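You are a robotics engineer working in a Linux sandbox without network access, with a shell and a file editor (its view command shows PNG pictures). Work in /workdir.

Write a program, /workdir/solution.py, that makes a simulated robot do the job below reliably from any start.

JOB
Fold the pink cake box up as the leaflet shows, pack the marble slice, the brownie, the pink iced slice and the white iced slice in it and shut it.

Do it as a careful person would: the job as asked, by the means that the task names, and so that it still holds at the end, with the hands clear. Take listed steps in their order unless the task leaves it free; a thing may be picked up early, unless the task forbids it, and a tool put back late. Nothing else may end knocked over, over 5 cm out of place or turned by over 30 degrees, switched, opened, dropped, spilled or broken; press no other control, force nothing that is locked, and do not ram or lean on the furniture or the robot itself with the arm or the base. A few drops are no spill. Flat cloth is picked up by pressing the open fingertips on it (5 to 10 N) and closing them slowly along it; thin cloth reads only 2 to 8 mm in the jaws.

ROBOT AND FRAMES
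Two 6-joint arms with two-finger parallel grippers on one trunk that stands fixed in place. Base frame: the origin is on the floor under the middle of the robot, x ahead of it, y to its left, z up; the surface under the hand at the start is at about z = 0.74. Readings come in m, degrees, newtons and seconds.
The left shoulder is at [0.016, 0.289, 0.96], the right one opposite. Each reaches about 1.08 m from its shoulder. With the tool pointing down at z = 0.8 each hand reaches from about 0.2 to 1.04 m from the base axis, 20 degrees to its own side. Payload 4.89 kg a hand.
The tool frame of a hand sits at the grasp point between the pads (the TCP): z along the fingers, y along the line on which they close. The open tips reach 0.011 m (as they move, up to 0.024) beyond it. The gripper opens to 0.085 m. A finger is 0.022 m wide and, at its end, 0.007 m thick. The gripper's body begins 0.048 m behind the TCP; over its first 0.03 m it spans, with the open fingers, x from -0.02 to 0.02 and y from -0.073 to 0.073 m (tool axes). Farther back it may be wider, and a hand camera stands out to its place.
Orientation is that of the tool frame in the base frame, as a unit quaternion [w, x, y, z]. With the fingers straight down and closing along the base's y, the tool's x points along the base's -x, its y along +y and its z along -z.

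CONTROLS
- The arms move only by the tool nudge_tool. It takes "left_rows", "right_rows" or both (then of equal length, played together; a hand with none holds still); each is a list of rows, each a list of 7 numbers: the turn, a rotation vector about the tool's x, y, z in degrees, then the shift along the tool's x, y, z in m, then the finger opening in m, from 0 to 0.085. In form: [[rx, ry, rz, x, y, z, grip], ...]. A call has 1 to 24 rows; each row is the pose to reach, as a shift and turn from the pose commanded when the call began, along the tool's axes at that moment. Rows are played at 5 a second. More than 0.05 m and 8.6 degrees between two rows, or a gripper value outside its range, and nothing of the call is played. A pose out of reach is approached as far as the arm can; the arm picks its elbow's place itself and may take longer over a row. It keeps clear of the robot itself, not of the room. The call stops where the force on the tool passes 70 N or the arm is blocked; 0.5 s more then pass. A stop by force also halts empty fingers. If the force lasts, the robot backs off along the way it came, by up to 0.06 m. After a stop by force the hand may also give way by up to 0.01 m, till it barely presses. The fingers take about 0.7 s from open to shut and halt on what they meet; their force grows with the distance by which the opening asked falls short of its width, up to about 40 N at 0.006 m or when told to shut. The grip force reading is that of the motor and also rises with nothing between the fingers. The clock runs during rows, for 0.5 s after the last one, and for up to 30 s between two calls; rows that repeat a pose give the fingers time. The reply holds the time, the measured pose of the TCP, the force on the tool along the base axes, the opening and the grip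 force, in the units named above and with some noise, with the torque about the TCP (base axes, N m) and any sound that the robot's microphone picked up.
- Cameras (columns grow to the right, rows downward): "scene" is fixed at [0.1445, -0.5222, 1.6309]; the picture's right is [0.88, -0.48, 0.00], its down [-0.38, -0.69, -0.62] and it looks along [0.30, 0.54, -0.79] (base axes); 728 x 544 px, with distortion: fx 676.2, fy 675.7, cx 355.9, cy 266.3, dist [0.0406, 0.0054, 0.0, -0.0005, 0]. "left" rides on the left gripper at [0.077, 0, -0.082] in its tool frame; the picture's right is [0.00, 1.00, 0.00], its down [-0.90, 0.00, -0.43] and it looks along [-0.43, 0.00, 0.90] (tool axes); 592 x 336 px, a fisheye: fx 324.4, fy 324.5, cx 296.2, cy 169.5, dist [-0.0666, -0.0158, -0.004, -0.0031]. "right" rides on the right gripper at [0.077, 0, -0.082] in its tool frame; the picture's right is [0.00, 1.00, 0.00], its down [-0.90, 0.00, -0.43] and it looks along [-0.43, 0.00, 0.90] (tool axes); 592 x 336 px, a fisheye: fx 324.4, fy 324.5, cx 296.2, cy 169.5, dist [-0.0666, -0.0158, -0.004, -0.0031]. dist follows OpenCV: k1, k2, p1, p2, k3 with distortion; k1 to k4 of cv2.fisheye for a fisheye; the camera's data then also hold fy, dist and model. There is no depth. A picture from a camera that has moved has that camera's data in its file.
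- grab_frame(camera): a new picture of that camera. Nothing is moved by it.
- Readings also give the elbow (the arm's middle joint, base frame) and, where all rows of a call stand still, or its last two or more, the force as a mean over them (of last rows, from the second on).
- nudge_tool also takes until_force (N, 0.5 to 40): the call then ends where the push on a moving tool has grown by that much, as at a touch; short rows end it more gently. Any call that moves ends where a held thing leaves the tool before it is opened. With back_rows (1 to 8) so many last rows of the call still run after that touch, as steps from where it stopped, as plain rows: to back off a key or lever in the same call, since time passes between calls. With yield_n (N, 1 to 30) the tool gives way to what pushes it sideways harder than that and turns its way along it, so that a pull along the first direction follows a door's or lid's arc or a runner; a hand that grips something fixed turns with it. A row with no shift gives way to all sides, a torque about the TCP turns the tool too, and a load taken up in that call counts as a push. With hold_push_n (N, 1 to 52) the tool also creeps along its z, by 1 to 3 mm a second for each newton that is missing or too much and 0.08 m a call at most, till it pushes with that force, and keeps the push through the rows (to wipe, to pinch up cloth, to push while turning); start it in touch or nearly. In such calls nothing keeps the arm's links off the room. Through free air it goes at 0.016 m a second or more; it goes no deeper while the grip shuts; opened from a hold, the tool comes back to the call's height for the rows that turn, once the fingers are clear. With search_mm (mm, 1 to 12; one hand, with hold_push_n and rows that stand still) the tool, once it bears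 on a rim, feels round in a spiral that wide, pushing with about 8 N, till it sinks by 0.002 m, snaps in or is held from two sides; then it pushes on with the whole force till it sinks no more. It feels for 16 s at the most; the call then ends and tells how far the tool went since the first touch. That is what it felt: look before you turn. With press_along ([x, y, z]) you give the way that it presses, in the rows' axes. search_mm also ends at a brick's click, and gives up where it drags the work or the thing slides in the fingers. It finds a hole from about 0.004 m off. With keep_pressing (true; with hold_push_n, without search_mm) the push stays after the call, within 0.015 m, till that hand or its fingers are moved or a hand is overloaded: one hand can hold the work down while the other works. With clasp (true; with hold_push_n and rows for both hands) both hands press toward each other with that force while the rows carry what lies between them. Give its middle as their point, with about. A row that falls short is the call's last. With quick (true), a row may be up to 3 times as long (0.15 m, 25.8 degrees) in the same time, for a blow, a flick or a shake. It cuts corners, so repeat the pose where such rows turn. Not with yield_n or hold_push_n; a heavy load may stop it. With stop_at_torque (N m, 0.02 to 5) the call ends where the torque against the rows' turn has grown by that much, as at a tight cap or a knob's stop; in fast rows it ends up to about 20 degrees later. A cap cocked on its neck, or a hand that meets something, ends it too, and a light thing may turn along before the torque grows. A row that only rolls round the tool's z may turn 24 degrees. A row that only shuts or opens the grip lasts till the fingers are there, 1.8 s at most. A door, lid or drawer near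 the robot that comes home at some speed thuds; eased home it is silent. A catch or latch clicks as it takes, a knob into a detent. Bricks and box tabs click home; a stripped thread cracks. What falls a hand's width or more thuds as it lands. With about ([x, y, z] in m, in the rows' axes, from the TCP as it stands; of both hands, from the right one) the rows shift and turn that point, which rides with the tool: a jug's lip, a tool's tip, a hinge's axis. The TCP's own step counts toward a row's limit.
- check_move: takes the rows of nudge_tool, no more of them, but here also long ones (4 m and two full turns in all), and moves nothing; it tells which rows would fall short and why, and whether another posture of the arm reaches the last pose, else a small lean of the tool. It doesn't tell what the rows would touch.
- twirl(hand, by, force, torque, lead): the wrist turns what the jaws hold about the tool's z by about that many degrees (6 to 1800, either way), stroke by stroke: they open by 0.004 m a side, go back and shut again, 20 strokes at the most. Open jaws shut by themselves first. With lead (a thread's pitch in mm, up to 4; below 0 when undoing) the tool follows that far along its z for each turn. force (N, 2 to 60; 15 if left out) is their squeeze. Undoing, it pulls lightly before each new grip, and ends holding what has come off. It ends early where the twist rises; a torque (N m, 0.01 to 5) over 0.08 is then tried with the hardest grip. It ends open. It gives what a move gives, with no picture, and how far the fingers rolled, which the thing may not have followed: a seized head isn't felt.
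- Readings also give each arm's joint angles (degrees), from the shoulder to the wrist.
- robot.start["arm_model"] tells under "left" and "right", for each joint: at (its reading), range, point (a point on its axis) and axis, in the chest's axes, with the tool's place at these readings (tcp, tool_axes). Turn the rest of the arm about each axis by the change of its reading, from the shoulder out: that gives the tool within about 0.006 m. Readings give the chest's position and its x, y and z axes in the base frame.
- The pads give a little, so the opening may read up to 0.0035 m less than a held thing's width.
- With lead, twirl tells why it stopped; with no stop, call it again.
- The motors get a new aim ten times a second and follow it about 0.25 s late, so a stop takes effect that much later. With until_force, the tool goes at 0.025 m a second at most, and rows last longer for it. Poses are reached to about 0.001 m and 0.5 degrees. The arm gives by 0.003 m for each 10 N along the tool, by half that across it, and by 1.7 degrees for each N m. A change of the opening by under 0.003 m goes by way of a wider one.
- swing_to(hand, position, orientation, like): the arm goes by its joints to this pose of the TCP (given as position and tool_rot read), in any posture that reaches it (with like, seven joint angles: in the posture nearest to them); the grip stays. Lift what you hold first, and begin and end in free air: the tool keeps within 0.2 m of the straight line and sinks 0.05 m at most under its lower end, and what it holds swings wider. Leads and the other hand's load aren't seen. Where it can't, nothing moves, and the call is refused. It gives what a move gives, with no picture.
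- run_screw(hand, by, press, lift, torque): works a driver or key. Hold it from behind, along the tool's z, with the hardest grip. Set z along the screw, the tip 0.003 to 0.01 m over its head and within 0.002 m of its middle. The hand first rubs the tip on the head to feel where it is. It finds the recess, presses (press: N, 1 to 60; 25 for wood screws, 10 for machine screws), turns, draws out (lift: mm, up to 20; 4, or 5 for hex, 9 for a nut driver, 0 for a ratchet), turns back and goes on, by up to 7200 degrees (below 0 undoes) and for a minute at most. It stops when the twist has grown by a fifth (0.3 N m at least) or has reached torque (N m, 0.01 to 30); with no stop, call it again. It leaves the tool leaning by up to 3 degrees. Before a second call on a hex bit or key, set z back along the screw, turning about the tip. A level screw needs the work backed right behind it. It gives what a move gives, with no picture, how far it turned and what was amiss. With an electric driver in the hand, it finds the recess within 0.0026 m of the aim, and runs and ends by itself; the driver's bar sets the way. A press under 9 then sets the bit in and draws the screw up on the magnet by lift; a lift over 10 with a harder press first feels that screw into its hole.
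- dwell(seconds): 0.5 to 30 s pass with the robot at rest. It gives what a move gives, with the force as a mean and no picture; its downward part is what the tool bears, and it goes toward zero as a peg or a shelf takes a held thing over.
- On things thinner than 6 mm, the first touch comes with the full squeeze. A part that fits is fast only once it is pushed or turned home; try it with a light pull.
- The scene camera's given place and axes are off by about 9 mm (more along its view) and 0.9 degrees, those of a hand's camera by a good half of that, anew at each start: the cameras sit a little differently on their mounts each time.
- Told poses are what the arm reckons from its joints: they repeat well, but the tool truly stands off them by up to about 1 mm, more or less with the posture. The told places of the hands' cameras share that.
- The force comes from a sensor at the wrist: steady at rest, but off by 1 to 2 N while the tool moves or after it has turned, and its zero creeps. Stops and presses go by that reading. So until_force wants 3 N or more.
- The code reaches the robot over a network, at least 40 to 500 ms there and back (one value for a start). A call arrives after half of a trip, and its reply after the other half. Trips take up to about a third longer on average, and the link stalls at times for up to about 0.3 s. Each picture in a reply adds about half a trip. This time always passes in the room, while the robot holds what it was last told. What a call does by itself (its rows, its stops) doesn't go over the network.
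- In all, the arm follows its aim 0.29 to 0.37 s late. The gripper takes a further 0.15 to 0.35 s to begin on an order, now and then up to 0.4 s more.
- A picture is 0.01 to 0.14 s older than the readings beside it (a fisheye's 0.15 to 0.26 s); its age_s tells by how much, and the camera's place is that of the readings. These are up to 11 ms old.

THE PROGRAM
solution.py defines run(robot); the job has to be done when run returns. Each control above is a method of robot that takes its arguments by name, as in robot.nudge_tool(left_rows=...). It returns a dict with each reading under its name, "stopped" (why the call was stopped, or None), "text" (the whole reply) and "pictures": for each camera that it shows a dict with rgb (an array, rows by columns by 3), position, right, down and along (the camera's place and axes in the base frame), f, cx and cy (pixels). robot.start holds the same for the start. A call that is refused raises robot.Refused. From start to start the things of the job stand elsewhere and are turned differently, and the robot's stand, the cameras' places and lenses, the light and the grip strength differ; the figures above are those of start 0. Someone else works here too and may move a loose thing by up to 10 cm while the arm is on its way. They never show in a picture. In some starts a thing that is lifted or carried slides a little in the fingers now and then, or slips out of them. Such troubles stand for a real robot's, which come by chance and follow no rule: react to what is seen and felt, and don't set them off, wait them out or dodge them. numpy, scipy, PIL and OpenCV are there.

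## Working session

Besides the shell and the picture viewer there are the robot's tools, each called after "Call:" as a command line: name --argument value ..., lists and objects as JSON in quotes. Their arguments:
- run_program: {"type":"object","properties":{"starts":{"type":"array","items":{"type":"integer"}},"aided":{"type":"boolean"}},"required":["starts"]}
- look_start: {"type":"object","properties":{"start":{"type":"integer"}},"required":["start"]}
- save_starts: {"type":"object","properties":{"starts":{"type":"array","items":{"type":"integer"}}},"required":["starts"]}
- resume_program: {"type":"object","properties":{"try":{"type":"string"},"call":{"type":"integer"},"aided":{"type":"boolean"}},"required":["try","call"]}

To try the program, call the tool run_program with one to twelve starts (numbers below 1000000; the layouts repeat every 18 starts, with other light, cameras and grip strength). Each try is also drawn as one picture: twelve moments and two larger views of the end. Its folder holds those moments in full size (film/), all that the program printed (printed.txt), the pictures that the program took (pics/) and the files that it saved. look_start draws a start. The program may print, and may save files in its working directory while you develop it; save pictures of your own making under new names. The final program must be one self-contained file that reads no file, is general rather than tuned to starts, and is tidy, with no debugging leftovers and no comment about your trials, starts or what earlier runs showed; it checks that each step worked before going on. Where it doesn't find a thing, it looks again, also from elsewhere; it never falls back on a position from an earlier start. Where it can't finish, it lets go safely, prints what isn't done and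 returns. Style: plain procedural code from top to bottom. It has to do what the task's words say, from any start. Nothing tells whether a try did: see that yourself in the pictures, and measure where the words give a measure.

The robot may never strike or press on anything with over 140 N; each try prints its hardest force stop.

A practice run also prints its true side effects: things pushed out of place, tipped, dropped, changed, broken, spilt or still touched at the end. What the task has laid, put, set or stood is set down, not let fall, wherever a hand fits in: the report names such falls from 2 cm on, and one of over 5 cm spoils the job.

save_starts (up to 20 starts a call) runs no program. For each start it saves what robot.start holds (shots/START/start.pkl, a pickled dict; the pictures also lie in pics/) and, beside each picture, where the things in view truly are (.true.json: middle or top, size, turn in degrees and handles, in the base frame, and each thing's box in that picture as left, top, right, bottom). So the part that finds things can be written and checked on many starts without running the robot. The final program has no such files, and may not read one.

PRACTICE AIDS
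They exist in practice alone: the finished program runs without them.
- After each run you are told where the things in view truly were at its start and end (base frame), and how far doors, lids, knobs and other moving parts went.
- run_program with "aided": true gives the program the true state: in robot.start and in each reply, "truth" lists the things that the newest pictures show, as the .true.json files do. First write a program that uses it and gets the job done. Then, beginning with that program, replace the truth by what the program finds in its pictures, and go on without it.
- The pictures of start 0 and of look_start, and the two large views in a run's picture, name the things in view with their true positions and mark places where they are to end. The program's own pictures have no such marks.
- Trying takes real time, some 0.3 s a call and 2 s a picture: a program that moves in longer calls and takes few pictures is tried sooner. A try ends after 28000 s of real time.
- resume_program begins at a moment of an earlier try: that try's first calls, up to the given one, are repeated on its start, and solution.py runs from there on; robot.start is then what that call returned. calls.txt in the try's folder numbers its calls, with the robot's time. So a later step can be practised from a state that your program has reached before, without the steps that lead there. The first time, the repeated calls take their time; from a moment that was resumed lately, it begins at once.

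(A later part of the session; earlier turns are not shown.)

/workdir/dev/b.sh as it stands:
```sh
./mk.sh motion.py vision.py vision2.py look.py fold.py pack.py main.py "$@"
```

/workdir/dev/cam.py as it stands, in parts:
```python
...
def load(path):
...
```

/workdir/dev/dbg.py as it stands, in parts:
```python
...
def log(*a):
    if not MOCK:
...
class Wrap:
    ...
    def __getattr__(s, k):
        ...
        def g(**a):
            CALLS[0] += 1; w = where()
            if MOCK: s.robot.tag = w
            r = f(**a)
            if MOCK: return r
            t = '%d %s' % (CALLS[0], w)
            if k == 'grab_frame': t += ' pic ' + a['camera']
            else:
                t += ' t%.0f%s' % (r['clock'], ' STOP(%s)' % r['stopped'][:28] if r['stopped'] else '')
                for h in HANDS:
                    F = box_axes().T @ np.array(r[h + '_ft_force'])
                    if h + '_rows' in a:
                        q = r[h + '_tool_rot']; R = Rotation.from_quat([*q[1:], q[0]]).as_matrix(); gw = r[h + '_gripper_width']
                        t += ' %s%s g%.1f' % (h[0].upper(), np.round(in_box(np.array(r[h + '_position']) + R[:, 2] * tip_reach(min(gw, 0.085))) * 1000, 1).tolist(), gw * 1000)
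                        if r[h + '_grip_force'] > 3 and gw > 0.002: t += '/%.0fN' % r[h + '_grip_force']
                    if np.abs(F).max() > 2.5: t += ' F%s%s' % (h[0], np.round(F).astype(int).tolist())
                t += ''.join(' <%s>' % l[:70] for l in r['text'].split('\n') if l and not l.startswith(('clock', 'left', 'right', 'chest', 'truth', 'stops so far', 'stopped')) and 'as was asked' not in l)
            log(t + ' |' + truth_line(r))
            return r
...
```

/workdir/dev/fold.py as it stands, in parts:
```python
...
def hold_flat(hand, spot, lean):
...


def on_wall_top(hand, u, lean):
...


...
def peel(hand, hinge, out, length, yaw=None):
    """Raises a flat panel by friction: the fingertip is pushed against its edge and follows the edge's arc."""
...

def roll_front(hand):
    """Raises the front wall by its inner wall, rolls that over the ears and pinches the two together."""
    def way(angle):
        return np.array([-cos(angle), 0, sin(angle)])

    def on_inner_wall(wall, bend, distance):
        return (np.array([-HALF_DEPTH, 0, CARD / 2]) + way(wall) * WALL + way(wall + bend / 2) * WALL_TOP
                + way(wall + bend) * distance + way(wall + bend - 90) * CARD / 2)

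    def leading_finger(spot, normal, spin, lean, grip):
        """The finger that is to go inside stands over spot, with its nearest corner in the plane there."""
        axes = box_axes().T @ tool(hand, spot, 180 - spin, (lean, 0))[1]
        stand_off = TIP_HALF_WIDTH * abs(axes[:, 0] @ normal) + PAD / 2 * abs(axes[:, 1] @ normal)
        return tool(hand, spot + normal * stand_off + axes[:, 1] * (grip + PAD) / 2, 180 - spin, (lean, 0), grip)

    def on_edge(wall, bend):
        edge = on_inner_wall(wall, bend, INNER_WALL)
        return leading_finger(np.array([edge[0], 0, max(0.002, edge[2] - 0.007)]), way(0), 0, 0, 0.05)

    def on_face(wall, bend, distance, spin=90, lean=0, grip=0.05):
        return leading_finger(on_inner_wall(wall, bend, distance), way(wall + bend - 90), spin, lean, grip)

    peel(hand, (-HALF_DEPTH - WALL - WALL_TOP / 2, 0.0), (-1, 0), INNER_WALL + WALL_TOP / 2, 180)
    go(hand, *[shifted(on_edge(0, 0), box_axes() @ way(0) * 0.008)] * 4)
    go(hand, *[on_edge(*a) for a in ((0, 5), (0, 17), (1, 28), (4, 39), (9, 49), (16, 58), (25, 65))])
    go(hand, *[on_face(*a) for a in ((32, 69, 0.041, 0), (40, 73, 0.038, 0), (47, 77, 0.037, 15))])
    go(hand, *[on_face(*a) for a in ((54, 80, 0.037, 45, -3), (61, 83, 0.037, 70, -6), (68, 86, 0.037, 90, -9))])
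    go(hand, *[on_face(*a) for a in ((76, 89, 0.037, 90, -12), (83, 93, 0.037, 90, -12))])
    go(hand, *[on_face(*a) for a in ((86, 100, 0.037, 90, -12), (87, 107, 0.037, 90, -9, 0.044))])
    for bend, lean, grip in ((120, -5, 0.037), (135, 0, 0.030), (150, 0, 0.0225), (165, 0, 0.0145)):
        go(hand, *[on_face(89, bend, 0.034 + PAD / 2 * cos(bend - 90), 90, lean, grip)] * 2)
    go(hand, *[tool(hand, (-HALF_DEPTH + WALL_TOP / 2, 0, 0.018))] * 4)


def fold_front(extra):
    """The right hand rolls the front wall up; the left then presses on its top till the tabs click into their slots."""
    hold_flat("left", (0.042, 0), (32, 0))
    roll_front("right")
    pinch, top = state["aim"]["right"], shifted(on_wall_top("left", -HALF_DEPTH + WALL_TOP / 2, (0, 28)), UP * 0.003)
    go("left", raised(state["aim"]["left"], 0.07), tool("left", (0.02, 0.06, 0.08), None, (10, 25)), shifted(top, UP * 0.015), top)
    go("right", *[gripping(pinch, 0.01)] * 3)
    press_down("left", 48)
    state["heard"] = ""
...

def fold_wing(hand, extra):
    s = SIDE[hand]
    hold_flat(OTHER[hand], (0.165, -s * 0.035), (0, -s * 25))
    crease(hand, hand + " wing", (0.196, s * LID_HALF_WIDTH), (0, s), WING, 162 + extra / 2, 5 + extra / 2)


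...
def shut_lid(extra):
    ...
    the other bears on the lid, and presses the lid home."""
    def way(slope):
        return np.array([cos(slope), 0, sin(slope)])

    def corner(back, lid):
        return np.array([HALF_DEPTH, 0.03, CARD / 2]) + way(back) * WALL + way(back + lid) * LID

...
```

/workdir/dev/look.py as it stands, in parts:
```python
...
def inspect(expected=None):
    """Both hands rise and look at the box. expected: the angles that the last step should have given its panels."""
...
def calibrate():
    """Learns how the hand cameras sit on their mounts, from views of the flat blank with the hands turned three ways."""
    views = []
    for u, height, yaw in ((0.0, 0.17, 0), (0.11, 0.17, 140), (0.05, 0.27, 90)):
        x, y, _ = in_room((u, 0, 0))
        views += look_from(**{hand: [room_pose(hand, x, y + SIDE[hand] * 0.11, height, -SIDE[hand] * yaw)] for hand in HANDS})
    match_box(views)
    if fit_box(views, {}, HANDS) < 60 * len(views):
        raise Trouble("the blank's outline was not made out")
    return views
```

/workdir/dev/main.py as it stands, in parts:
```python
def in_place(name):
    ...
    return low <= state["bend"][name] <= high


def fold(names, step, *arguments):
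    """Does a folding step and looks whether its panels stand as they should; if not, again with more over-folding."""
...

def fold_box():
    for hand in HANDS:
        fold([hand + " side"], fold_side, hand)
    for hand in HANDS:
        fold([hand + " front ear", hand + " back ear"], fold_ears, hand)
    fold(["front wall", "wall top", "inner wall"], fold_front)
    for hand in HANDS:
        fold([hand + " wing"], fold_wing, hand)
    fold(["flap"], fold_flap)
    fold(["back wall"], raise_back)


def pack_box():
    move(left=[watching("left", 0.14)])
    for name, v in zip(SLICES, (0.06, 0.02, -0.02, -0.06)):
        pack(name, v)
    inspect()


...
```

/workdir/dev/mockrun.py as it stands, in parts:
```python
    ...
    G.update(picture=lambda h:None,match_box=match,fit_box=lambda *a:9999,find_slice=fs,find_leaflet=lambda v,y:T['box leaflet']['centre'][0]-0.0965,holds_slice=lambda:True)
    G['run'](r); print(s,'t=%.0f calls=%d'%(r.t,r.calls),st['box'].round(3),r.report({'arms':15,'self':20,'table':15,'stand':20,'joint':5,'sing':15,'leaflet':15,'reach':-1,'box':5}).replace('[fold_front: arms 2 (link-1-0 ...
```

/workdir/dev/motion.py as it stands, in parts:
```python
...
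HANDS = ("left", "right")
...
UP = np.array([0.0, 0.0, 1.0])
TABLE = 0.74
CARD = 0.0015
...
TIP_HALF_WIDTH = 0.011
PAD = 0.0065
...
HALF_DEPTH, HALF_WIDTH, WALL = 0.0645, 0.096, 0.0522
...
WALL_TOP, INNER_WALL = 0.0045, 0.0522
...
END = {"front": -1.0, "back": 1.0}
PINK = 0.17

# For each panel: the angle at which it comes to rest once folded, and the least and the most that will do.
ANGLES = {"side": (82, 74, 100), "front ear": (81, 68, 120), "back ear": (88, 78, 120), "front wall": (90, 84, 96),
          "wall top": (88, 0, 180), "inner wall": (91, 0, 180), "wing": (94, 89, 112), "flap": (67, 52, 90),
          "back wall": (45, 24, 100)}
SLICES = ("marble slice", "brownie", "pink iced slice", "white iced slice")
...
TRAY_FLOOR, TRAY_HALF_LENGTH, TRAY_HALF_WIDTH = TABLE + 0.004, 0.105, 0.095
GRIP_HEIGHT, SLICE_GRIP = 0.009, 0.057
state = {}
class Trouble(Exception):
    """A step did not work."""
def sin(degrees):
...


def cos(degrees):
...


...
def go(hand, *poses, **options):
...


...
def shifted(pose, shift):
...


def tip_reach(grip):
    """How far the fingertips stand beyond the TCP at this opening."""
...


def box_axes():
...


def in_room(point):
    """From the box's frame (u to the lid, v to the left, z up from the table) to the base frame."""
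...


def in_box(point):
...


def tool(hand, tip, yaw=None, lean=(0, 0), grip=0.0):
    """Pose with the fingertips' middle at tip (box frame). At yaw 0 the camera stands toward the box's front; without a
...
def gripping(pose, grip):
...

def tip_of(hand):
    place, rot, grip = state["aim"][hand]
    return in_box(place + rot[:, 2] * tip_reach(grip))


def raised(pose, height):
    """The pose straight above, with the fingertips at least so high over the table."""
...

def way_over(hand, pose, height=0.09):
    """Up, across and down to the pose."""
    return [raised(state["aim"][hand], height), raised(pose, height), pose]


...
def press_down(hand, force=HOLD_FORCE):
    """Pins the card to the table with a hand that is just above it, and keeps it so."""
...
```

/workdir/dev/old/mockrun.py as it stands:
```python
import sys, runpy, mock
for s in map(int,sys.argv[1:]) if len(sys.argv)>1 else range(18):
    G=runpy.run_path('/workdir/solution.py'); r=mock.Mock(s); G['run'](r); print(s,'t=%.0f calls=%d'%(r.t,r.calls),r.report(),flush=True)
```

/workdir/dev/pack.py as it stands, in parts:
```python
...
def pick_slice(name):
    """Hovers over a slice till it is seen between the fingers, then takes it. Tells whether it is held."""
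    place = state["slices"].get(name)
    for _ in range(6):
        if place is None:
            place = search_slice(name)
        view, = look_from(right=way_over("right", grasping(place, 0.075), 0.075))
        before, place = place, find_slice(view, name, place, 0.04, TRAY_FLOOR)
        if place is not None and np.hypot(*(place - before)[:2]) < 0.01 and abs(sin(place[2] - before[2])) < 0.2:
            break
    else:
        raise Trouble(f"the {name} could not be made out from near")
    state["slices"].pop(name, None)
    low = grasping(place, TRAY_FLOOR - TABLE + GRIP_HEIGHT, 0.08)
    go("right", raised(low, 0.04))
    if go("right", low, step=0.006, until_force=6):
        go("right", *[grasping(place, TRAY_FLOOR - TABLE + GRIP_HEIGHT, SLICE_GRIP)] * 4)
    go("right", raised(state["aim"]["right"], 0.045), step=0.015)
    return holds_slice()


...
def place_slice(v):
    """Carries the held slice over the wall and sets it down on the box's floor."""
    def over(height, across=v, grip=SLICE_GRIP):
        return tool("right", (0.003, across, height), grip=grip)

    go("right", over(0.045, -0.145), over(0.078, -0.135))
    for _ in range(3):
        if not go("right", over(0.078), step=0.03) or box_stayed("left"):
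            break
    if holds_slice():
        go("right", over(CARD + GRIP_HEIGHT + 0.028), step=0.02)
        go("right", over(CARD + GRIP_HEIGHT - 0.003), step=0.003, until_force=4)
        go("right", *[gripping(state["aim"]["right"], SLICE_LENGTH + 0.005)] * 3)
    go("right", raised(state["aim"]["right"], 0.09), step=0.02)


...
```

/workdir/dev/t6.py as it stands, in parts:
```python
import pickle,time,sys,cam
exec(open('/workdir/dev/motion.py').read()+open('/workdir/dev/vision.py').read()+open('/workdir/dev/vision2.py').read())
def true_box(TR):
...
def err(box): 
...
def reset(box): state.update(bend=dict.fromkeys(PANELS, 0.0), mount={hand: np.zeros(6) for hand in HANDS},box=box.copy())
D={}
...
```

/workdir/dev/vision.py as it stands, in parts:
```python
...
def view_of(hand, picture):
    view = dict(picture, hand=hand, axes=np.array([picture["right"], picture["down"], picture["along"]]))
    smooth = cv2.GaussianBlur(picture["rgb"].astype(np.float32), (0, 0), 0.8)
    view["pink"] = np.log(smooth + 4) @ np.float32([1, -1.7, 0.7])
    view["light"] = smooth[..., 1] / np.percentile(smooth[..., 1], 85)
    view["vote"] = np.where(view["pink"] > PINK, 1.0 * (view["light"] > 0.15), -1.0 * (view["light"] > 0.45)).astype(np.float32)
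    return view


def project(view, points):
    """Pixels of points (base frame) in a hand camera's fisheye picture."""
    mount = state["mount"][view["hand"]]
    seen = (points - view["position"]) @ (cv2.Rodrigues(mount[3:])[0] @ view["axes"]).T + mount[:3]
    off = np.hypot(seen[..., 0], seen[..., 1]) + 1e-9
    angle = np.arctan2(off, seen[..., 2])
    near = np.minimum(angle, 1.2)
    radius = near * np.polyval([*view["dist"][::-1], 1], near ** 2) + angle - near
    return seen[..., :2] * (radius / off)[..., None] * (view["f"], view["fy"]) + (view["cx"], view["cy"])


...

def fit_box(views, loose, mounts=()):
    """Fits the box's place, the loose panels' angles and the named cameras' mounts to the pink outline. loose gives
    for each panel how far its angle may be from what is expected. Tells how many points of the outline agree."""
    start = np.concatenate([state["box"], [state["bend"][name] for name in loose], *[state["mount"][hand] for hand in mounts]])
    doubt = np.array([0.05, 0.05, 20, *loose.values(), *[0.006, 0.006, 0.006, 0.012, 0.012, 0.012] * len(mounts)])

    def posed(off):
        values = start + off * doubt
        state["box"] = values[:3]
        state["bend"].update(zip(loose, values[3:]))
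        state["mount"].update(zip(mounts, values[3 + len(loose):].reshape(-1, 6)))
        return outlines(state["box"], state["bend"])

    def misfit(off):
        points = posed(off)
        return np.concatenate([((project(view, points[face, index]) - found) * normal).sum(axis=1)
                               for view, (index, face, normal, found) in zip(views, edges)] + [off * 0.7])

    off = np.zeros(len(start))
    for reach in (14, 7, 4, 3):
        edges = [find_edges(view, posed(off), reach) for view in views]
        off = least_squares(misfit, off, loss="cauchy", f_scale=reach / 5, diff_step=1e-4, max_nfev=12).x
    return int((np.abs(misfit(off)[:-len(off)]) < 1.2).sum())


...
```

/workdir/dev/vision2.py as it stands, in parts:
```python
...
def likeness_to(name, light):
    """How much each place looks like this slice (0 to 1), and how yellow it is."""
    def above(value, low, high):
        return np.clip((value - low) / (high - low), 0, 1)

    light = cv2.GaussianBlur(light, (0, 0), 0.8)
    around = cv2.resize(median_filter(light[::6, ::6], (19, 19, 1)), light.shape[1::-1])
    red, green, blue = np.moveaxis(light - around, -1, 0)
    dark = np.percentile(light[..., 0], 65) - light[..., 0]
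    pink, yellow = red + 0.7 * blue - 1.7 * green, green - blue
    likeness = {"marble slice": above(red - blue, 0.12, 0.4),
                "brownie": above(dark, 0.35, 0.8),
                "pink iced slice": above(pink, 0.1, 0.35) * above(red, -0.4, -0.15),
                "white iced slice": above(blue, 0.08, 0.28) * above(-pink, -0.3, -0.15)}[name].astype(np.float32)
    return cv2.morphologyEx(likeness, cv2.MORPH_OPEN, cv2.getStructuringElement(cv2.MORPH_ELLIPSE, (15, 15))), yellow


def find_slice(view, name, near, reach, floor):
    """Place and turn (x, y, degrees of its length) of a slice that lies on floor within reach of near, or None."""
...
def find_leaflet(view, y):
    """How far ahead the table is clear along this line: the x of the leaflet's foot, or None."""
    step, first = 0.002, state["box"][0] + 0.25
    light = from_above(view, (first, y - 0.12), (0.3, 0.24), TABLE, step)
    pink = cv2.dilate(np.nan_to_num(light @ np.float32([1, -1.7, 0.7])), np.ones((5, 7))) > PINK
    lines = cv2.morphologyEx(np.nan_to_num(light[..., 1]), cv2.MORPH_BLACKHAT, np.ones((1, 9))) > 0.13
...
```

```bash
cd /workdir/runs; grep -A3 -B1 "pack.* pic right" 038_start0/log.txt | grep "pic right\|SLICE" | cut -c1-120 | tail -14; ls 038_start0/pics/*right.png | tail -8;  ls 038_start9/pics/*right.png | tail -8
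```

```text
298 pack pic right |
   SLICE pink iced slice 0.03 None err 
316 pack/pick_slice pic right |
   SLICE pink iced slice 0.04 None err 
334 pack/pick_slice pic right |
   SLICE pink iced slice 0.04 None err 
352 pack/pick_slice pic right |
   SLICE pink iced slice 0.04 None err 
370 pack/pick_slice pic right |
   SLICE pink iced slice 0.04 None err 
388 pack/pick_slice pic right |
   SLICE pink iced slice 0.04 None err 
406 pack/pick_slice pic right |
   SLICE pink iced slice 0.04 None err 
038_start0/pics/436_right.png
038_start0/pics/439_right.png
038_start0/pics/442_right.png
038_start0/pics/445_right.png
038_start0/pics/448_right.png
038_start0/pics/451_right.png
038_start0/pics/454_right.png
038_start0/pics/457_right.png
038_start9/pics/382_right.png
038_start9/pics/385_right.png
038_start9/pics/388_right.png
038_start9/pics/391_right.png
038_start9/pics/394_right.png
038_start9/pics/398_right.png
038_start9/pics/401_right.png
038_start9/pics/404_right.png
```

```bash
cd /workdir/runs; grep "pack pic right" -A1 038_start*/log.txt | cut -c1-140; python3 - <<'EOF'
import cv2,numpy as np,re
ims=[]
for s in (0,9):
    n=[int(l.split()[0]) for l in open(f'038_start{s}/log.txt') if 'pack pic right' in l][-1]
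    im=cv2.imread(f'038_start{s}/pics/{n:03d}_right.png'); ims.append(im)
cv2.imwrite('/workdir/w/a.png',np.hstack(ims))
EOF
```

```text
038_start0/log.txt:256 pack pic right |
038_start0/log.txt-   SLICE marble slice 0.03 [0.458,0.211,0.5] err [-3.2,0.7,-0.5]
--
038_start0/log.txt:275 pack pic right |
038_start0/log.txt-   SLICE brownie 0.03 [0.461,0.199,184.0] err [-3.4,2.5,2.0]
--
038_start0/log.txt:298 pack pic right |
038_start0/log.txt-   SLICE pink iced slice 0.03 None err 
--
038_start9/log.txt:254 pack pic right |
038_start9/log.txt-   SLICE marble slice 0.03 [0.528,0.297,0.0] err [1.0,0.0,1.0]
--
038_start9/log.txt:274 pack pic right |
038_start9/log.txt-   SLICE brownie 0.03 [0.527,0.262,3.0] err [0.5,4.5,4.0]
--
038_start9/log.txt:291 pack pic right |
038_start9/log.txt-   SLICE pink iced slice 0.03 None err [ WARN:0@0.013] global loadsave.cpp:275 findDecoder imread_('038_start0/pics/298_right.png'): can't open/read file: check file path/integrity
[ WARN:0@0.013] global loadsave.cpp:275 findDecoder imread_('038_start9/pics/291_right.png'): can't open/read file: check file path/integrity
Traceback (most recent call last):
  File "<stdin>", line 6, in <module>
cv2.error: OpenCV(4.12.0) :-1: error: (-5:Bad argument) in function 'imwrite'
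> Overload resolution failed:
>  - img data type = object is not supported
>  - Expected Ptr<cv::UMat> for argument 'img'
```

View /workdir/w/a.png

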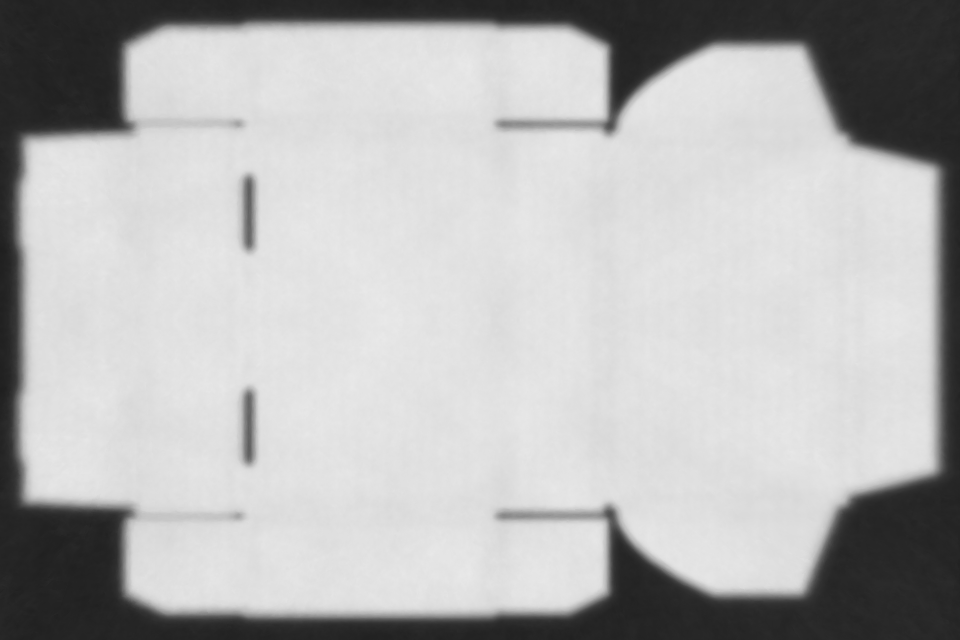

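```bash
cd /workdir/runs; cat > ../dev/pic.py <<'EOF'
import glob,re
def pics(run):
    """call number in log.txt -> picture path without extension"""
    F=sorted(glob.glob(f'/workdir/runs/{run}/pics/*.png')); F=[f for f in F if not f.split('/')[-1].startswith('000')]
    L=[int(l.split()[0]) for l in open(f'/workdir/runs/{run}/log.txt') if re.search(r' pic (left|right)',l)]
    assert len(F)>=len(L),(len(F),len(L))
    return {n:f[:-4] for n,f in zip(L,F)}
EOF
cd ../dev; python3 - <<'EOF'
import cv2,numpy as np,pic
ims=[]
for s,n in ((0,298),(9,291)):
    P=pic.pics(f'038_start{s}'); print(P[n]); ims.append(cv2.imread(P[n]+'.png'))
cv2.imwrite('/workdir/w/a.png',np.hstack(ims))
EOF
```

```text
/workdir/runs/038_start0/pics/344_right
/workdir/runs/038_start9/pics/338_right
```

View /workdir/w/a.png

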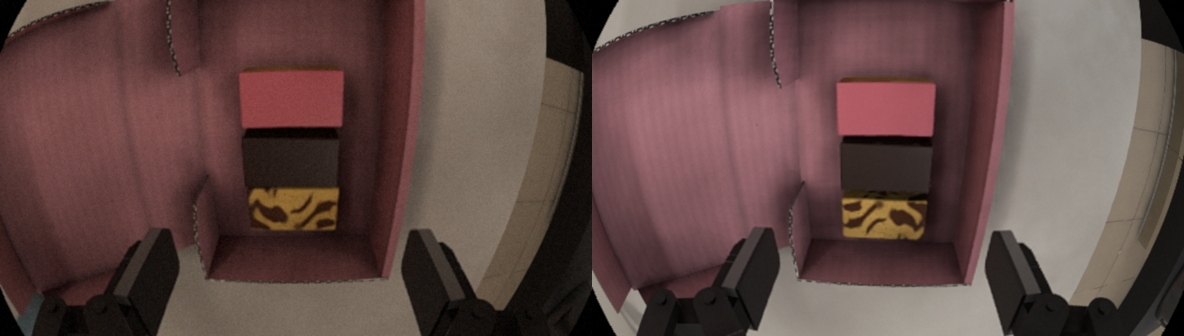

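```bash
cd /workdir/dev; python3 - <<'EOF'
import cv2,numpy as np,pic,pickle,cam
def f(im,x,y,r=5):
    L=np.log(im[y-r:y+r,x-r:x+r].reshape(-1,3).astype(float).mean(0)+4); return '%5.2f,%5.2f,%5.2f'%(L[0]-L[1],L[2]-L[1],L[0])
print('r-g,b-g,logR')
for s,n,pts in ((0,298,[(292,98),(292,160),(365,100),(292,40),(292,255),(100,150),(470,150)]),(9,291,[(293,108),(293,165),(365,100),(292,40),(292,265),(100,150),(470,150)])):
    im=cv2.imread(pic.pics(f'038_start{s}')[n]+'.png')[:,:,::-1]
    print(s,' | '.join(k+' '+f(im,*p) for k,p in zip(('pink','brownie','floor','floor','wall','lid','table'),pts)))
for s in [1,2,3,4,5,6,7,8,9,10,12,16]:
    out,box,TR=pickle.load(open(f'/workdir/runs/037_start{s}/survey.pkl','rb')); p=out[1][2]; t=''
    for k in ('pink iced slice','white iced slice','brownie','marble slice','cake finger tray'):
        c=np.array(TR[k]['centre']); c[2]=0.767 if 'tray' not in k else 0.744; x,y=cam.project(p,c).astype(int); t+=' | '+k[:5]+' '+f(p['rgb'],x,y,3 if k[0]!='m' else 9)
    p=[o for o in out[2:] if o[1]=='right'][0][2]; x,y=cam.project(p,[*box[:2],0.741]).astype(int); t+=' | card '+f(p['rgb'],x,y,8)
    print('%2d'%s,t)
EOF
```

```text
r-g,b-g,logR
0 pink  0.73, 0.01, 4.98 | brownie  0.29,-0.15, 3.82 | floor  0.50,-0.04, 4.25 | floor  0.47,-0.04, 4.66 | wall  0.51,-0.04, 4.18 | lid  0.45,-0.02, 4.79 | table  0.12,-0.12, 4.85
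9 pink  0.64, 0.09, 5.18 | brownie  0.21,-0.08, 4.00 | floor  0.40, 0.04, 4.38 | floor  0.38, 0.04, 4.81 | wall  0.43, 0.03, 4.34 | lid  0.37, 0.05, 5.03 | table  0.04,-0.05, 5.06
 1  | pink   0.61,-0.00, 5.43 | white  0.06,-0.12, 5.56 | brown  0.20,-0.12, 4.43 | marbl  0.30,-0.67, 5.30 | cake   0.12,-0.17, 5.39 | card  0.38,-0.04, 5.47
 2  | pink   0.69,-0.06, 5.24 | white  0.11,-0.19, 5.41 | brown  0.26,-0.23, 4.14 | marbl  0.31,-0.75, 5.04 | cake   0.13,-0.24, 5.23 | card  0.40,-0.09, 5.34
 3  | pink   0.65, 0.01, 5.29 | white  0.08,-0.13, 5.41 | brown  0.30,-0.17, 4.07 | marbl  0.29,-0.68, 5.12 | cake   0.12,-0.17, 5.21 | card  0.38,-0.03, 5.31
 4  | pink   0.63, 0.04, 5.21 | white  0.06,-0.09, 5.36 | brown  0.17,-0.08, 4.22 | marbl  0.26,-0.64, 4.94 | cake   0.08,-0.14, 5.15 | card  0.37, 0.02, 5.09
 5  | pink   0.66,-0.04, 5.28 | white  0.08,-0.17, 5.43 | brown  0.19,-0.16, 4.28 | marbl  0.27,-0.71, 5.15 | cake   0.11,-0.22, 5.22 | card  0.37,-0.07, 5.29
 6  | pink   0.62,-0.03, 5.21 | white  0.09,-0.15, 5.31 | brown  0.24,-0.21, 4.26 | marbl  0.31,-0.71, 4.99 | cake   0.12,-0.22, 5.16 | card  0.42,-0.07, 4.99
 7  | pink   0.63, 0.00, 5.28 | white  0.08,-0.13, 5.43 | brown  0.18,-0.15, 4.48 | marbl  0.28,-0.64, 5.11 | cake   0.11,-0.18, 5.25 | card  0.38,-0.05, 5.32
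 8  | pink   0.70,-0.01, 5.22 | white  0.10,-0.14, 5.31 | brown  0.27,-0.18, 4.04 | marbl  0.31,-0.69, 4.94 | cake   0.13,-0.20, 5.13 | card  0.41,-0.04, 5.19
 9  | pink   0.60, 0.08, 5.26 | white  0.04,-0.05, 5.35 | brown  0.27,-0.11, 3.95 | marbl  0.26,-0.58, 5.06 | cake   0.07,-0.11, 5.15 | card  0.36, 0.05, 5.06
10  | pink   0.70, 0.01, 5.27 | white  0.09,-0.13, 5.40 | brown  0.21,-0.15, 4.33 | marbl  0.30,-0.66, 5.05 | cake   0.12,-0.18, 5.22 | card  0.39,-0.03, 5.16
12  | pink   0.63, 0.01, 5.32 | white  0.08,-0.11, 5.38 | brown  0.28,-0.16, 4.18 | marbl  0.30,-0.66, 5.08 | cake   0.13,-0.16, 5.24 | card  0.39,-0.02, 5.26
16  | pink   0.69,-0.02, 5.32 | white  0.08,-0.14, 5.51 | brown  0.13,-0.08, 4.43 | marbl  0.27,-0.68, 5.30 | cake   0.12,-0.19, 5.31 | card  0.38,-0.05, 5.34
```

```bash
cd /workdir/dev; mkdir -p old/v38; cp motion.py vision.py vision2.py look.py fold.py pack.py main.py dbg.py old/v38/; python3 - <<'EOF'
def sub(f,*pairs):
    s=open(f).read()
    for a,b in zip(pairs[::2],pairs[1::2]):
        assert s.count(a)==1,(f,a,s.count(a)); s=s.replace(a,b)
    open(f,'w').write(s)
sub('vision.py','view = dict(picture, hand=hand, axes','view = dict(picture, hand=hand, sway=np.zeros(6), axes',
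'mount = state["mount"][view["hand"]]\n','mount = state["mount"][view["hand"]] + view["sway"]\n',
'''def fit_box(views, loose, mounts=()):
    """Fits the box's place, the loose panels' angles and the named cameras' mounts to the pink outline. loose gives
    for each panel how far its angle may be from what is expected. Tells how many points of the outline agree."""
    start = np.concatenate([state["box"], [state["bend"][name] for name in loose], *[state["mount"][hand] for hand in mounts]])
    doubt = np.array([0.05, 0.05, 20, *loose.values(), *[0.006, 0.006, 0.006, 0.012, 0.012, 0.012] * len(mounts)])
''','''def fit_box(views, loose, learn=False):
    """Fits the box's place and the loose panels' angles to the pink outline. loose gives for each panel how far its
    angle may be from what is expected. With learn the cameras' mounts are fitted too, and each view may sway a little
    by itself. Tells how many points of the outline agree."""
    cameras = [*state["mount"].values(), *[view["sway"] for view in views]] if learn else []
    start = np.concatenate([state["box"], [state["bend"][name] for name in loose], *cameras])
    play = np.repeat([0.003, 0.004] * len(HANDS) + [0.0005, 0.0012] * len(views), 3)
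    doubt = np.array([0.05, 0.05, 20, *loose.values(), *play])[:len(start)]
''','''        state["mount"].update(zip(mounts, values[3 + len(loose):].reshape(-1, 6)))
''','''        for camera, value in zip(cameras, values[3 + len(loose):].reshape(-1, 6)):
            camera[:] = value
''')
sub('vision2.py','''"pink iced slice": above(pink, 0.1, 0.35) * above(red, -0.4, -0.15),''','''"pink iced slice": above(pink, 0.46, 0.57) * above(red, -0.3, -0.1),''',
'''pink, yellow = red + 0.7 * blue - 1.7 * green, green - blue''','''pink, yellow = light @ PINKNESS, green - blue''',
'above(-pink, -0.3, -0.15)','above(-pink, -0.3, -0.17)','light @ np.float32([1, -1.7, 0.7])','light @ PINKNESS')
sub('vision.py','np.log(smooth + 4) @ np.float32([1, -1.7, 0.7])','np.log(smooth + 4) @ PINKNESS')
sub('motion.py','PINK = 0.17','PINKNESS, PINK = np.float32([1, -1.7, 0.7]), 0.17')
sub('look.py','''    for u, height, yaw in ((0.0, 0.17, 0), (0.11, 0.17, 140), (0.05, 0.27, 90)):''','''    for u, height, yaw in ((0.0, 0.17, 0), (-0.05, 0.2, 90), (0.11, 0.17, 140), (0.18, 0.2, 90), (0.05, 0.27, 90)):''','fit_box(views, {}, HANDS)','fit_box(views, {}, True)')
EOF
cat > t7.py <<'EOF'
from t6 import *
import cam,pic
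names=[(-.055,.11,.17,0),(.055,.11,.17,140),(0,.11,.27,90),(.15,.13,.2,90),(-.13,.13,.2,90)]
for s in D:
    V,N,box,out=D[s]; U=[next(v for v,n in zip(V,N) if n==nm and v['hand']==h) for nm in names for h in HANDS]
    reset(box+(0.004,-0.003,1)); t0=time.time(); n=fit_box(U,{},True); e=err(box)
    for v in V: v['sway'][:]=0
    fit_box(V[:2],{}); print(s,n,e,err(box),'%.1fs'%(time.time()-t0))
    if s!=7:
        P=pic.pics(f'038_start{s}'); st=pickle.load(open(sorted(__import__('glob').glob(f'/workdir/runs/038_start{s}/state*'))[-1],'rb')); state['box']=st['box']
        v=view_of('right',cam.load(P[{0:298,9:291}[s]]))
        for nme in SLICES:
            p=find_slice(v,nme,in_room((0,0,0)),0.09,TABLE+CARD); print('  ',nme,None if p is None else (in_box(np.r_[p[:2],0])[:2]*1000).round(1))
for s in [1,2,3,4,5,6,7,8,9,10,12,16]:
    out,box,TR=pickle.load(open(f'/workdir/runs/037_start{s}/survey.pkl','rb')); reset(box); v=view_of(*out[1][1:]); t=''
    for n in SLICES:
        f=find_slice(v,n,(0.45,-0.2),0.22,TRAY_FLOOR); T=TR[n]
        t+=' %s'%(None if f is None else np.r_[(f[:2]-T['centre'][:2])*1000,(f[2]-T['yaw'])%180-90].round().astype(int).tolist())
    print(s,t.replace(', ',','))
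EOF
python3 t7.py
```

```text
0 2222 [0.59, 1.12, -0.02] [0.49, 0.97, -0.01] 3.5s
   marble slice [ 1.5 82.9]
   brownie None
   pink iced slice [6.5 6.9]
   white iced slice [-97.1 -54.8]
9 2219 [0.81, -0.36, -0.07] [0.83, -0.31, -0.06] 4.0s
   marble slice [ 3.6 66.8]
   brownie None
   pink iced slice [  3.7 -21.3]
   white iced slice None
7 2270 [-0.74, -1.27, 0.0] [-0.79, -1.37, 0.02] 3.5s
1  [5,-8,0] [5,-10,0] [5,-8,1] [5,-8,0]
2  [2,1,-4] [2,3,0] [2,4,-2] [1,4,-1]
3  [0,-2,-3] [-1,-3,1] [2,-2,0] [0,-1,-1]
4  [-7,9,6] [-7,7,1] [-4,7,-4] [-5,11,1]
5  [-1,3,8] [-1,2,1] [3,4,0] [0,4,1]
6  [2,5,-2] [2,1,-6] [0,4,-2] [0,6,0]
7  [-3,-9,-2] [-2,-12,2] [1,-7,0] [-2,-9,2]
8  [-1,-6,2] [-2,-4,0] [-2,-8,-1] [-1,-5,0]
9  [0,-3,0] [4,3,0] [2,4,0] [2,2,0]
10  [6,-1,0] [8,-2,-1] [7,1,-1] [6,2,-2]
12  [7,0,0] [8,0,0] [6,0,5] [4,1,0]
16  [5,5,-3] [4,5,0] [2,6,2] [2,6,1]
```

```bash
cd /workdir/dev; cat > sub.py <<'EOF'
def sub(f,*pairs):
    s=open(f).read()
    for a,b in zip(pairs[::2],pairs[1::2]):
        assert s.count(a)==1,(f,a,s.count(a)); s=s.replace(a,b)
    open(f,'w').write(s)
def cut(f,a,b,new):
    s=open(f).read(); i=s.index(a); j=s.index(b,i) if b else len(s); open(f,'w').write(s[:i]+new+s[j:])
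EOF
python3 - <<'EOF'
from sub import *
sub('vision2.py','''"brownie": above(dark, 0.35, 0.8),''','''"brownie": above(dark, 0.35, 0.7) * above(-cv2.GaussianBlur(np.maximum(pink, yellow), (0, 0), 2), -0.42, -0.32),''')
cut('fold.py','def roll_front','def fold_wing','''def way(angle):
    """Direction of a front panel that has been raised by this angle."""
    return np.array([-cos(angle), 0, sin(angle)])


def on_inner_wall(wall, bend, distance):
    return (np.array([-HALF_DEPTH, 0, CARD / 2]) + way(wall) * WALL + way(wall + bend / 2) * WALL_TOP
            + way(wall + bend) * distance + way(wall + bend - 90) * CARD / 2)


def leading_finger(spot, normal, spin, lean, grip):
    """The right hand's finger that is to go inside stands over spot, with its nearest corner in the plane there."""
    axes = box_axes().T @ tool("right", spot, 180 - spin, (lean, 0))[1]
    stand_off = TIP_HALF_WIDTH * abs(axes[:, 0] @ normal) + PAD / 2 * abs(axes[:, 1] @ normal)
    return tool("right", spot + normal * stand_off + axes[:, 1] * (grip + PAD) / 2, 180 - spin, (lean, 0), grip)


def on_edge(wall, bend):
    edge = on_inner_wall(wall, bend, INNER_WALL)
    return leading_finger(np.array([edge[0], 0, max(0.002, edge[2] - 0.014)]), way(0), 0, 0, 0.05)


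def on_face(wall, bend, distance, spin=90, lean=0, grip=0.05):
    return leading_finger(on_inner_wall(wall, bend, distance), way(wall + bend - 90), spin, lean, grip)


def raise_front():
    """Pushes the inner wall up and over, which draws the front wall up after it."""
    if sum(state["bend"][name] for name in FRONT) < 20:
        peel("right", (-HALF_DEPTH - WALL - WALL_TOP / 2, 0.0), (-1, 0), INNER_WALL + WALL_TOP / 2, 180)
    go("right", *way_over("right", shifted(on_edge(0, 0), box_axes() @ way(0) * 0.008), 0.0 if in_box(state["aim"]["right"][0])[2] < 0.05 else 0.13))
    go("right", *[state["aim"]["right"]] * 3, *[on_edge(*a) for a in ((0, 5), (0, 17), (1, 28), (4, 39), (9, 49), (16, 58), (25, 65))])
    go("right", *[on_face(*a) for a in ((32, 69, 0.034, 0), (40, 73, 0.031, 0), (47, 77, 0.031, 15))])
    go("right", *[on_face(*a) for a in ((54, 80, 0.032, 45, -3), (61, 83, 0.033, 70, -6), (68, 86, 0.034, 90, -9))])


def roll_front():
    """Rolls the inner wall down over the ears and pinches it to the front wall. Tells whether the jaws hold both."""
    go("right", *[on_face(*a) for a in ((76, 89, 0.035, 90, -12), (83, 93, 0.036, 90, -12))])
    go("right", *[on_face(*a) for a in ((86, 100, 0.037, 90, -12), (87, 107, 0.037, 90, -9, 0.044))])
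    for bend, lean, grip in ((120, -5, 0.037), (135, 0, 0.030), (150, 0, 0.0225), (165, 0, 0.0145)):
        go("right", *[on_face(89, bend, 0.034 + PAD / 2 * cos(bend - 90), 90, lean, grip)] * 2)
    go("right", *[tool("right", (-HALF_DEPTH + WALL_TOP / 2, 0, 0.018))] * 4)
    return 0.004 < state["reply"]["right_gripper_width"] < 0.011


def latch_front():
    """The left hand presses on the wall's top while the right pinches and lets go, till the tabs click into their slots."""
    pinch, top = state["aim"]["right"], shifted(on_wall_top("left", -HALF_DEPTH + WALL_TOP / 2, (0, 28)), UP * 0.003)
    go("left", raised(state["aim"]["left"], 0.07), tool("left", (0.02, 0.06, 0.08), None, (10, 25)), shifted(top, UP * 0.015), top)
    go("right", *[gripping(pinch, 0.01)] * 3)
    for force in (12, 30, 48):
        press_down("left", force)
    for _ in range(3):
        go("right", *[pinch] * 3)
        go("right", *[gripping(pinch, 0.03)] * 3)
        if state["heard"].count("click") >= 2:
            break
    go("left", raised(state["aim"]["left"], 0.08), tool("left", (0, 0.17, 0.11)))


def fold_front():
    """Tells whether the front wall was heard to lock."""
    state["heard"] = ""
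    hold_flat("left", (0.042, 0), (32, 0))
    if state["bend"]["front wall"] < 65:
        raise_front()
    else:
        go("right", *way_over("right", on_face(68, 80, 0.034, 90, -9), 0.13))
    if roll_front():
        latch_front()
    else:
        go("right", *[gripping(state["aim"]["right"], 0.05)] * 3)
        go("right", raised(state["aim"]["right"], 0.12))
    return "click" in state["heard"]


''')
sub('fold.py','''    def way(slope):
        return np.array([cos(slope), 0, sin(slope)])

''','''    def rising(slope):
        return way(180 - slope)

''')
s=open('fold.py').read(); i=s.index('def corner(back'); s=s[:i]+s[i:].replace('way(','rising(').replace('rising_over','way_over'); open('fold.py','w').write(s)
sub('motion.py','END = {','FRONT = ("front wall", "wall top", "inner wall")\nEND = {',''', "front wall": (90, 84, 96),
          "wall top": (88, 0, 180), "inner wall": (91, 0, 180), "wing"''',''', "front wall": (90, 82, 98),
          "wing"''','''def tip_of(hand):
    place, rot, grip = state["aim"][hand]
    return in_box(place + rot[:, 2] * tip_reach(grip))


''','')
sub('main.py','''    fold(["front wall", "wall top", "inner wall"], fold_front)
''','''    lock_front()
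''','''def fold_box():''','''def lock_front():
    """Once the front wall has locked, it holds the sides and the front ears square."""
    held = [*FRONT[1:], *[hand + part for hand in HANDS for part in (" side", " front ear")]]
    for _ in range(4):
        if fold_front():
            state["bend"].update(dict.fromkeys(held, 90.0))
            state["fixed"] = set(held)
            inspect({"front wall": 90})
            if in_place("front wall"):
                state["bend"]["front wall"] = 90.0
                state["fixed"].add("front wall")
                return
        state["fixed"] = set()
        inspect(dict(zip(FRONT, (30, 20, 35))))
    raise Trouble("the front wall did not lock")


def fold_box():''','(0.06, 0.02, -0.02, -0.06)','(0.0645, 0.0215, -0.0215, -0.0645)')
sub('pack.py','state["aim"]["right"], 0.045), step=0.015)','state["aim"]["right"], 0.058), step=0.015)','over(0.045, -0.145), over(0.078, -0.135))','over(0.058, -0.15), over(0.083, -0.135))','over(0.078), step','over(0.083), step','CARD + GRIP_HEIGHT + 0.028','CARD + GRIP_HEIGHT + 0.04')
sub('dbg.py',"""                t += ''.join(' <%s>'""","""                if r['right_grip_force'] > 3 and r['right_gripper_width'] > 0.03:
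                    q = r['right_tool_rot']; R = Rotation.from_quat([*q[1:], q[0]]).as_matrix()
                    for T in r.get('truth') or []:
                        d = R.T @ (np.array(T.get('centre', [9, 9, 9])) - r['right_position'])
                        if T['name'] in SLICES and np.linalg.norm(d) < 0.04: t += ' HELD%s' % np.round(d * 1000).astype(int).tolist()
                t += ''.join(' <%s>'""")
EOF
grep -n "rising" fold.py | head -3; python3 t7.py | head -11; ./b.sh dbg.py; python3 mockrun.py 2>&1 | cut -c1-260
```

```text
221:    def rising(slope):
225:        return np.array([HALF_DEPTH, 0.03, CARD / 2]) + rising(back) * WALL + rising(back + lid) * LID
232:        normal = rising(back + lid - 90)
0 2222 [0.59, 1.12, -0.02] [0.49, 0.97, -0.01] 3.1s
   marble slice [ 1.5 82.9]
   brownie [ 5.  46.9]
   pink iced slice [6.5 6.9]
   white iced slice [-97.1 -54.8]
9 2219 [0.81, -0.36, -0.07] [0.83, -0.31, -0.06] 3.5s
   marble slice [ 3.6 66.8]
   brownie [ 2.3 19.6]
   pink iced slice [  3.7 -21.3]
   white iced slice None
7 2270 [-0.74, -1.27, 0.0] [-0.79, -1.37, 0.02] 4.1s
0 t=490 calls=221 [0.47 0.14 0.  ] [lock_front/inspect: arms 10 (knob/link-1-0.005)] 
1 t=490 calls=221 [0.434 0.157 0.   ] [lock_front/inspect: arms 10 (knob/link-1-0.005)] 
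2 t=490 calls=221 [0.518 0.14  0.   ] [lock_front/inspect: arms 10 (knob/link-1-0.005)] 
3 t=492 calls=221 [0.515 0.153 0.   ] [lock_front/inspect: arms 10 (knob/link-1-0.005)] 
4 t=486 calls=221 [0.421 0.173 0.   ] [lock_front/inspect: arms 10 (knob/link-1-0.005)] 
5 t=486 calls=221 [0.43  0.183 0.   ] [lock_front/inspect: arms 10 (knob/link-1-0.005)] 
6 t=489 calls=221 [0.422 0.153 0.   ] [lock_front/inspect: arms 10 (knob/link-1-0.005)] 
7 t=491 calls=221 [0.538 0.14  0.   ] [lock_front/inspect: arms 10 (knob/link-1-0.005)] 
8 t=494 calls=221 [0.437 0.14  0.   ] [lock_front/inspect: arms 10 (knob/link-1-0.005)] 
9 t=491 calls=221 [0.536 0.23  0.   ] [lock_front/inspect: arms 10 (knob/link-1-0.005)] 
10 t=491 calls=221 [0.53  0.212 0.   ] [lock_front/inspect: arms 10 (knob/link-1-0.005)] 
11 t=488 calls=221 [0.438 0.181 0.   ] [lock_front/inspect: arms 10 (knob/link-1-0.005)] 
12 t=489 calls=221 [0.47 0.14 0.  ] [lock_front/inspect: arms 10 (knob/link-1-0.005)] 
13 t=491 calls=221 [0.506 0.178 0.   ] [lock_front/inspect: arms 10 (knob/link-1-0.005)] 
14 t=494 calls=221 [0.492 0.14  0.   ] [lock_front/inspect: arms 10 (knob/link-1-0.005)] 
15 t=492 calls=221 [0.485 0.187 0.   ] [lock_front/inspect: arms 10 (knob/link-1-0.005)] 
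16 t=490 calls=221 [0.421 0.14  0.   ] [lock_front/inspect: arms 10 (knob/link-1-0.005)] 
17 t=490 calls=221 [0.486 0.169 0.   ] [lock_front/inspect: arms 10 (knob/link-1-0.005)] 
```

```bash
cd /workdir/dev; python3 - <<'EOF'
from sub import *
cut('fold.py','    if sum(state["bend"][name] for name in FRONT)','    go("right", *[on_face(*a) for a in ((32','''    ready = shifted(on_edge(0, 0), box_axes() @ way(0) * 0.008)
    if sum(state["bend"][name] for name in FRONT) < 20:
        peel("right", (-HALF_DEPTH - WALL - WALL_TOP / 2, 0.0), (-1, 0), INNER_WALL + WALL_TOP / 2, 180)
    else:
        go("right", *way_over("right", ready, 0.13))
    go("right", *[ready] * 4)
    go("right", *[on_edge(*a) for a in ((0, 5), (0, 17), (1, 28), (4, 39), (9, 49), (16, 58), (25, 65))])
''')
sub('mockrun.py',"    G['run'](r)","    rf=G['roll_front']; G['roll_front']=lambda:(rf(),st.update(heard='click click'),True)[-1]\n    G['run'](r)","[fold_front: arms 2 (link-1-0.005/knob)] [fold_front/press_down: arms 3 (knob/knob)]","[fold_front/latch_front: arms 2 (link-1-0.005/knob)] [latch_front/press_down: arms 3 (knob/knob)]")
EOF
./b.sh dbg.py; python3 mockrun.py 2>&1 | cut -c1-260 | grep -v "\]  *$"
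```

```text
(no output)
```

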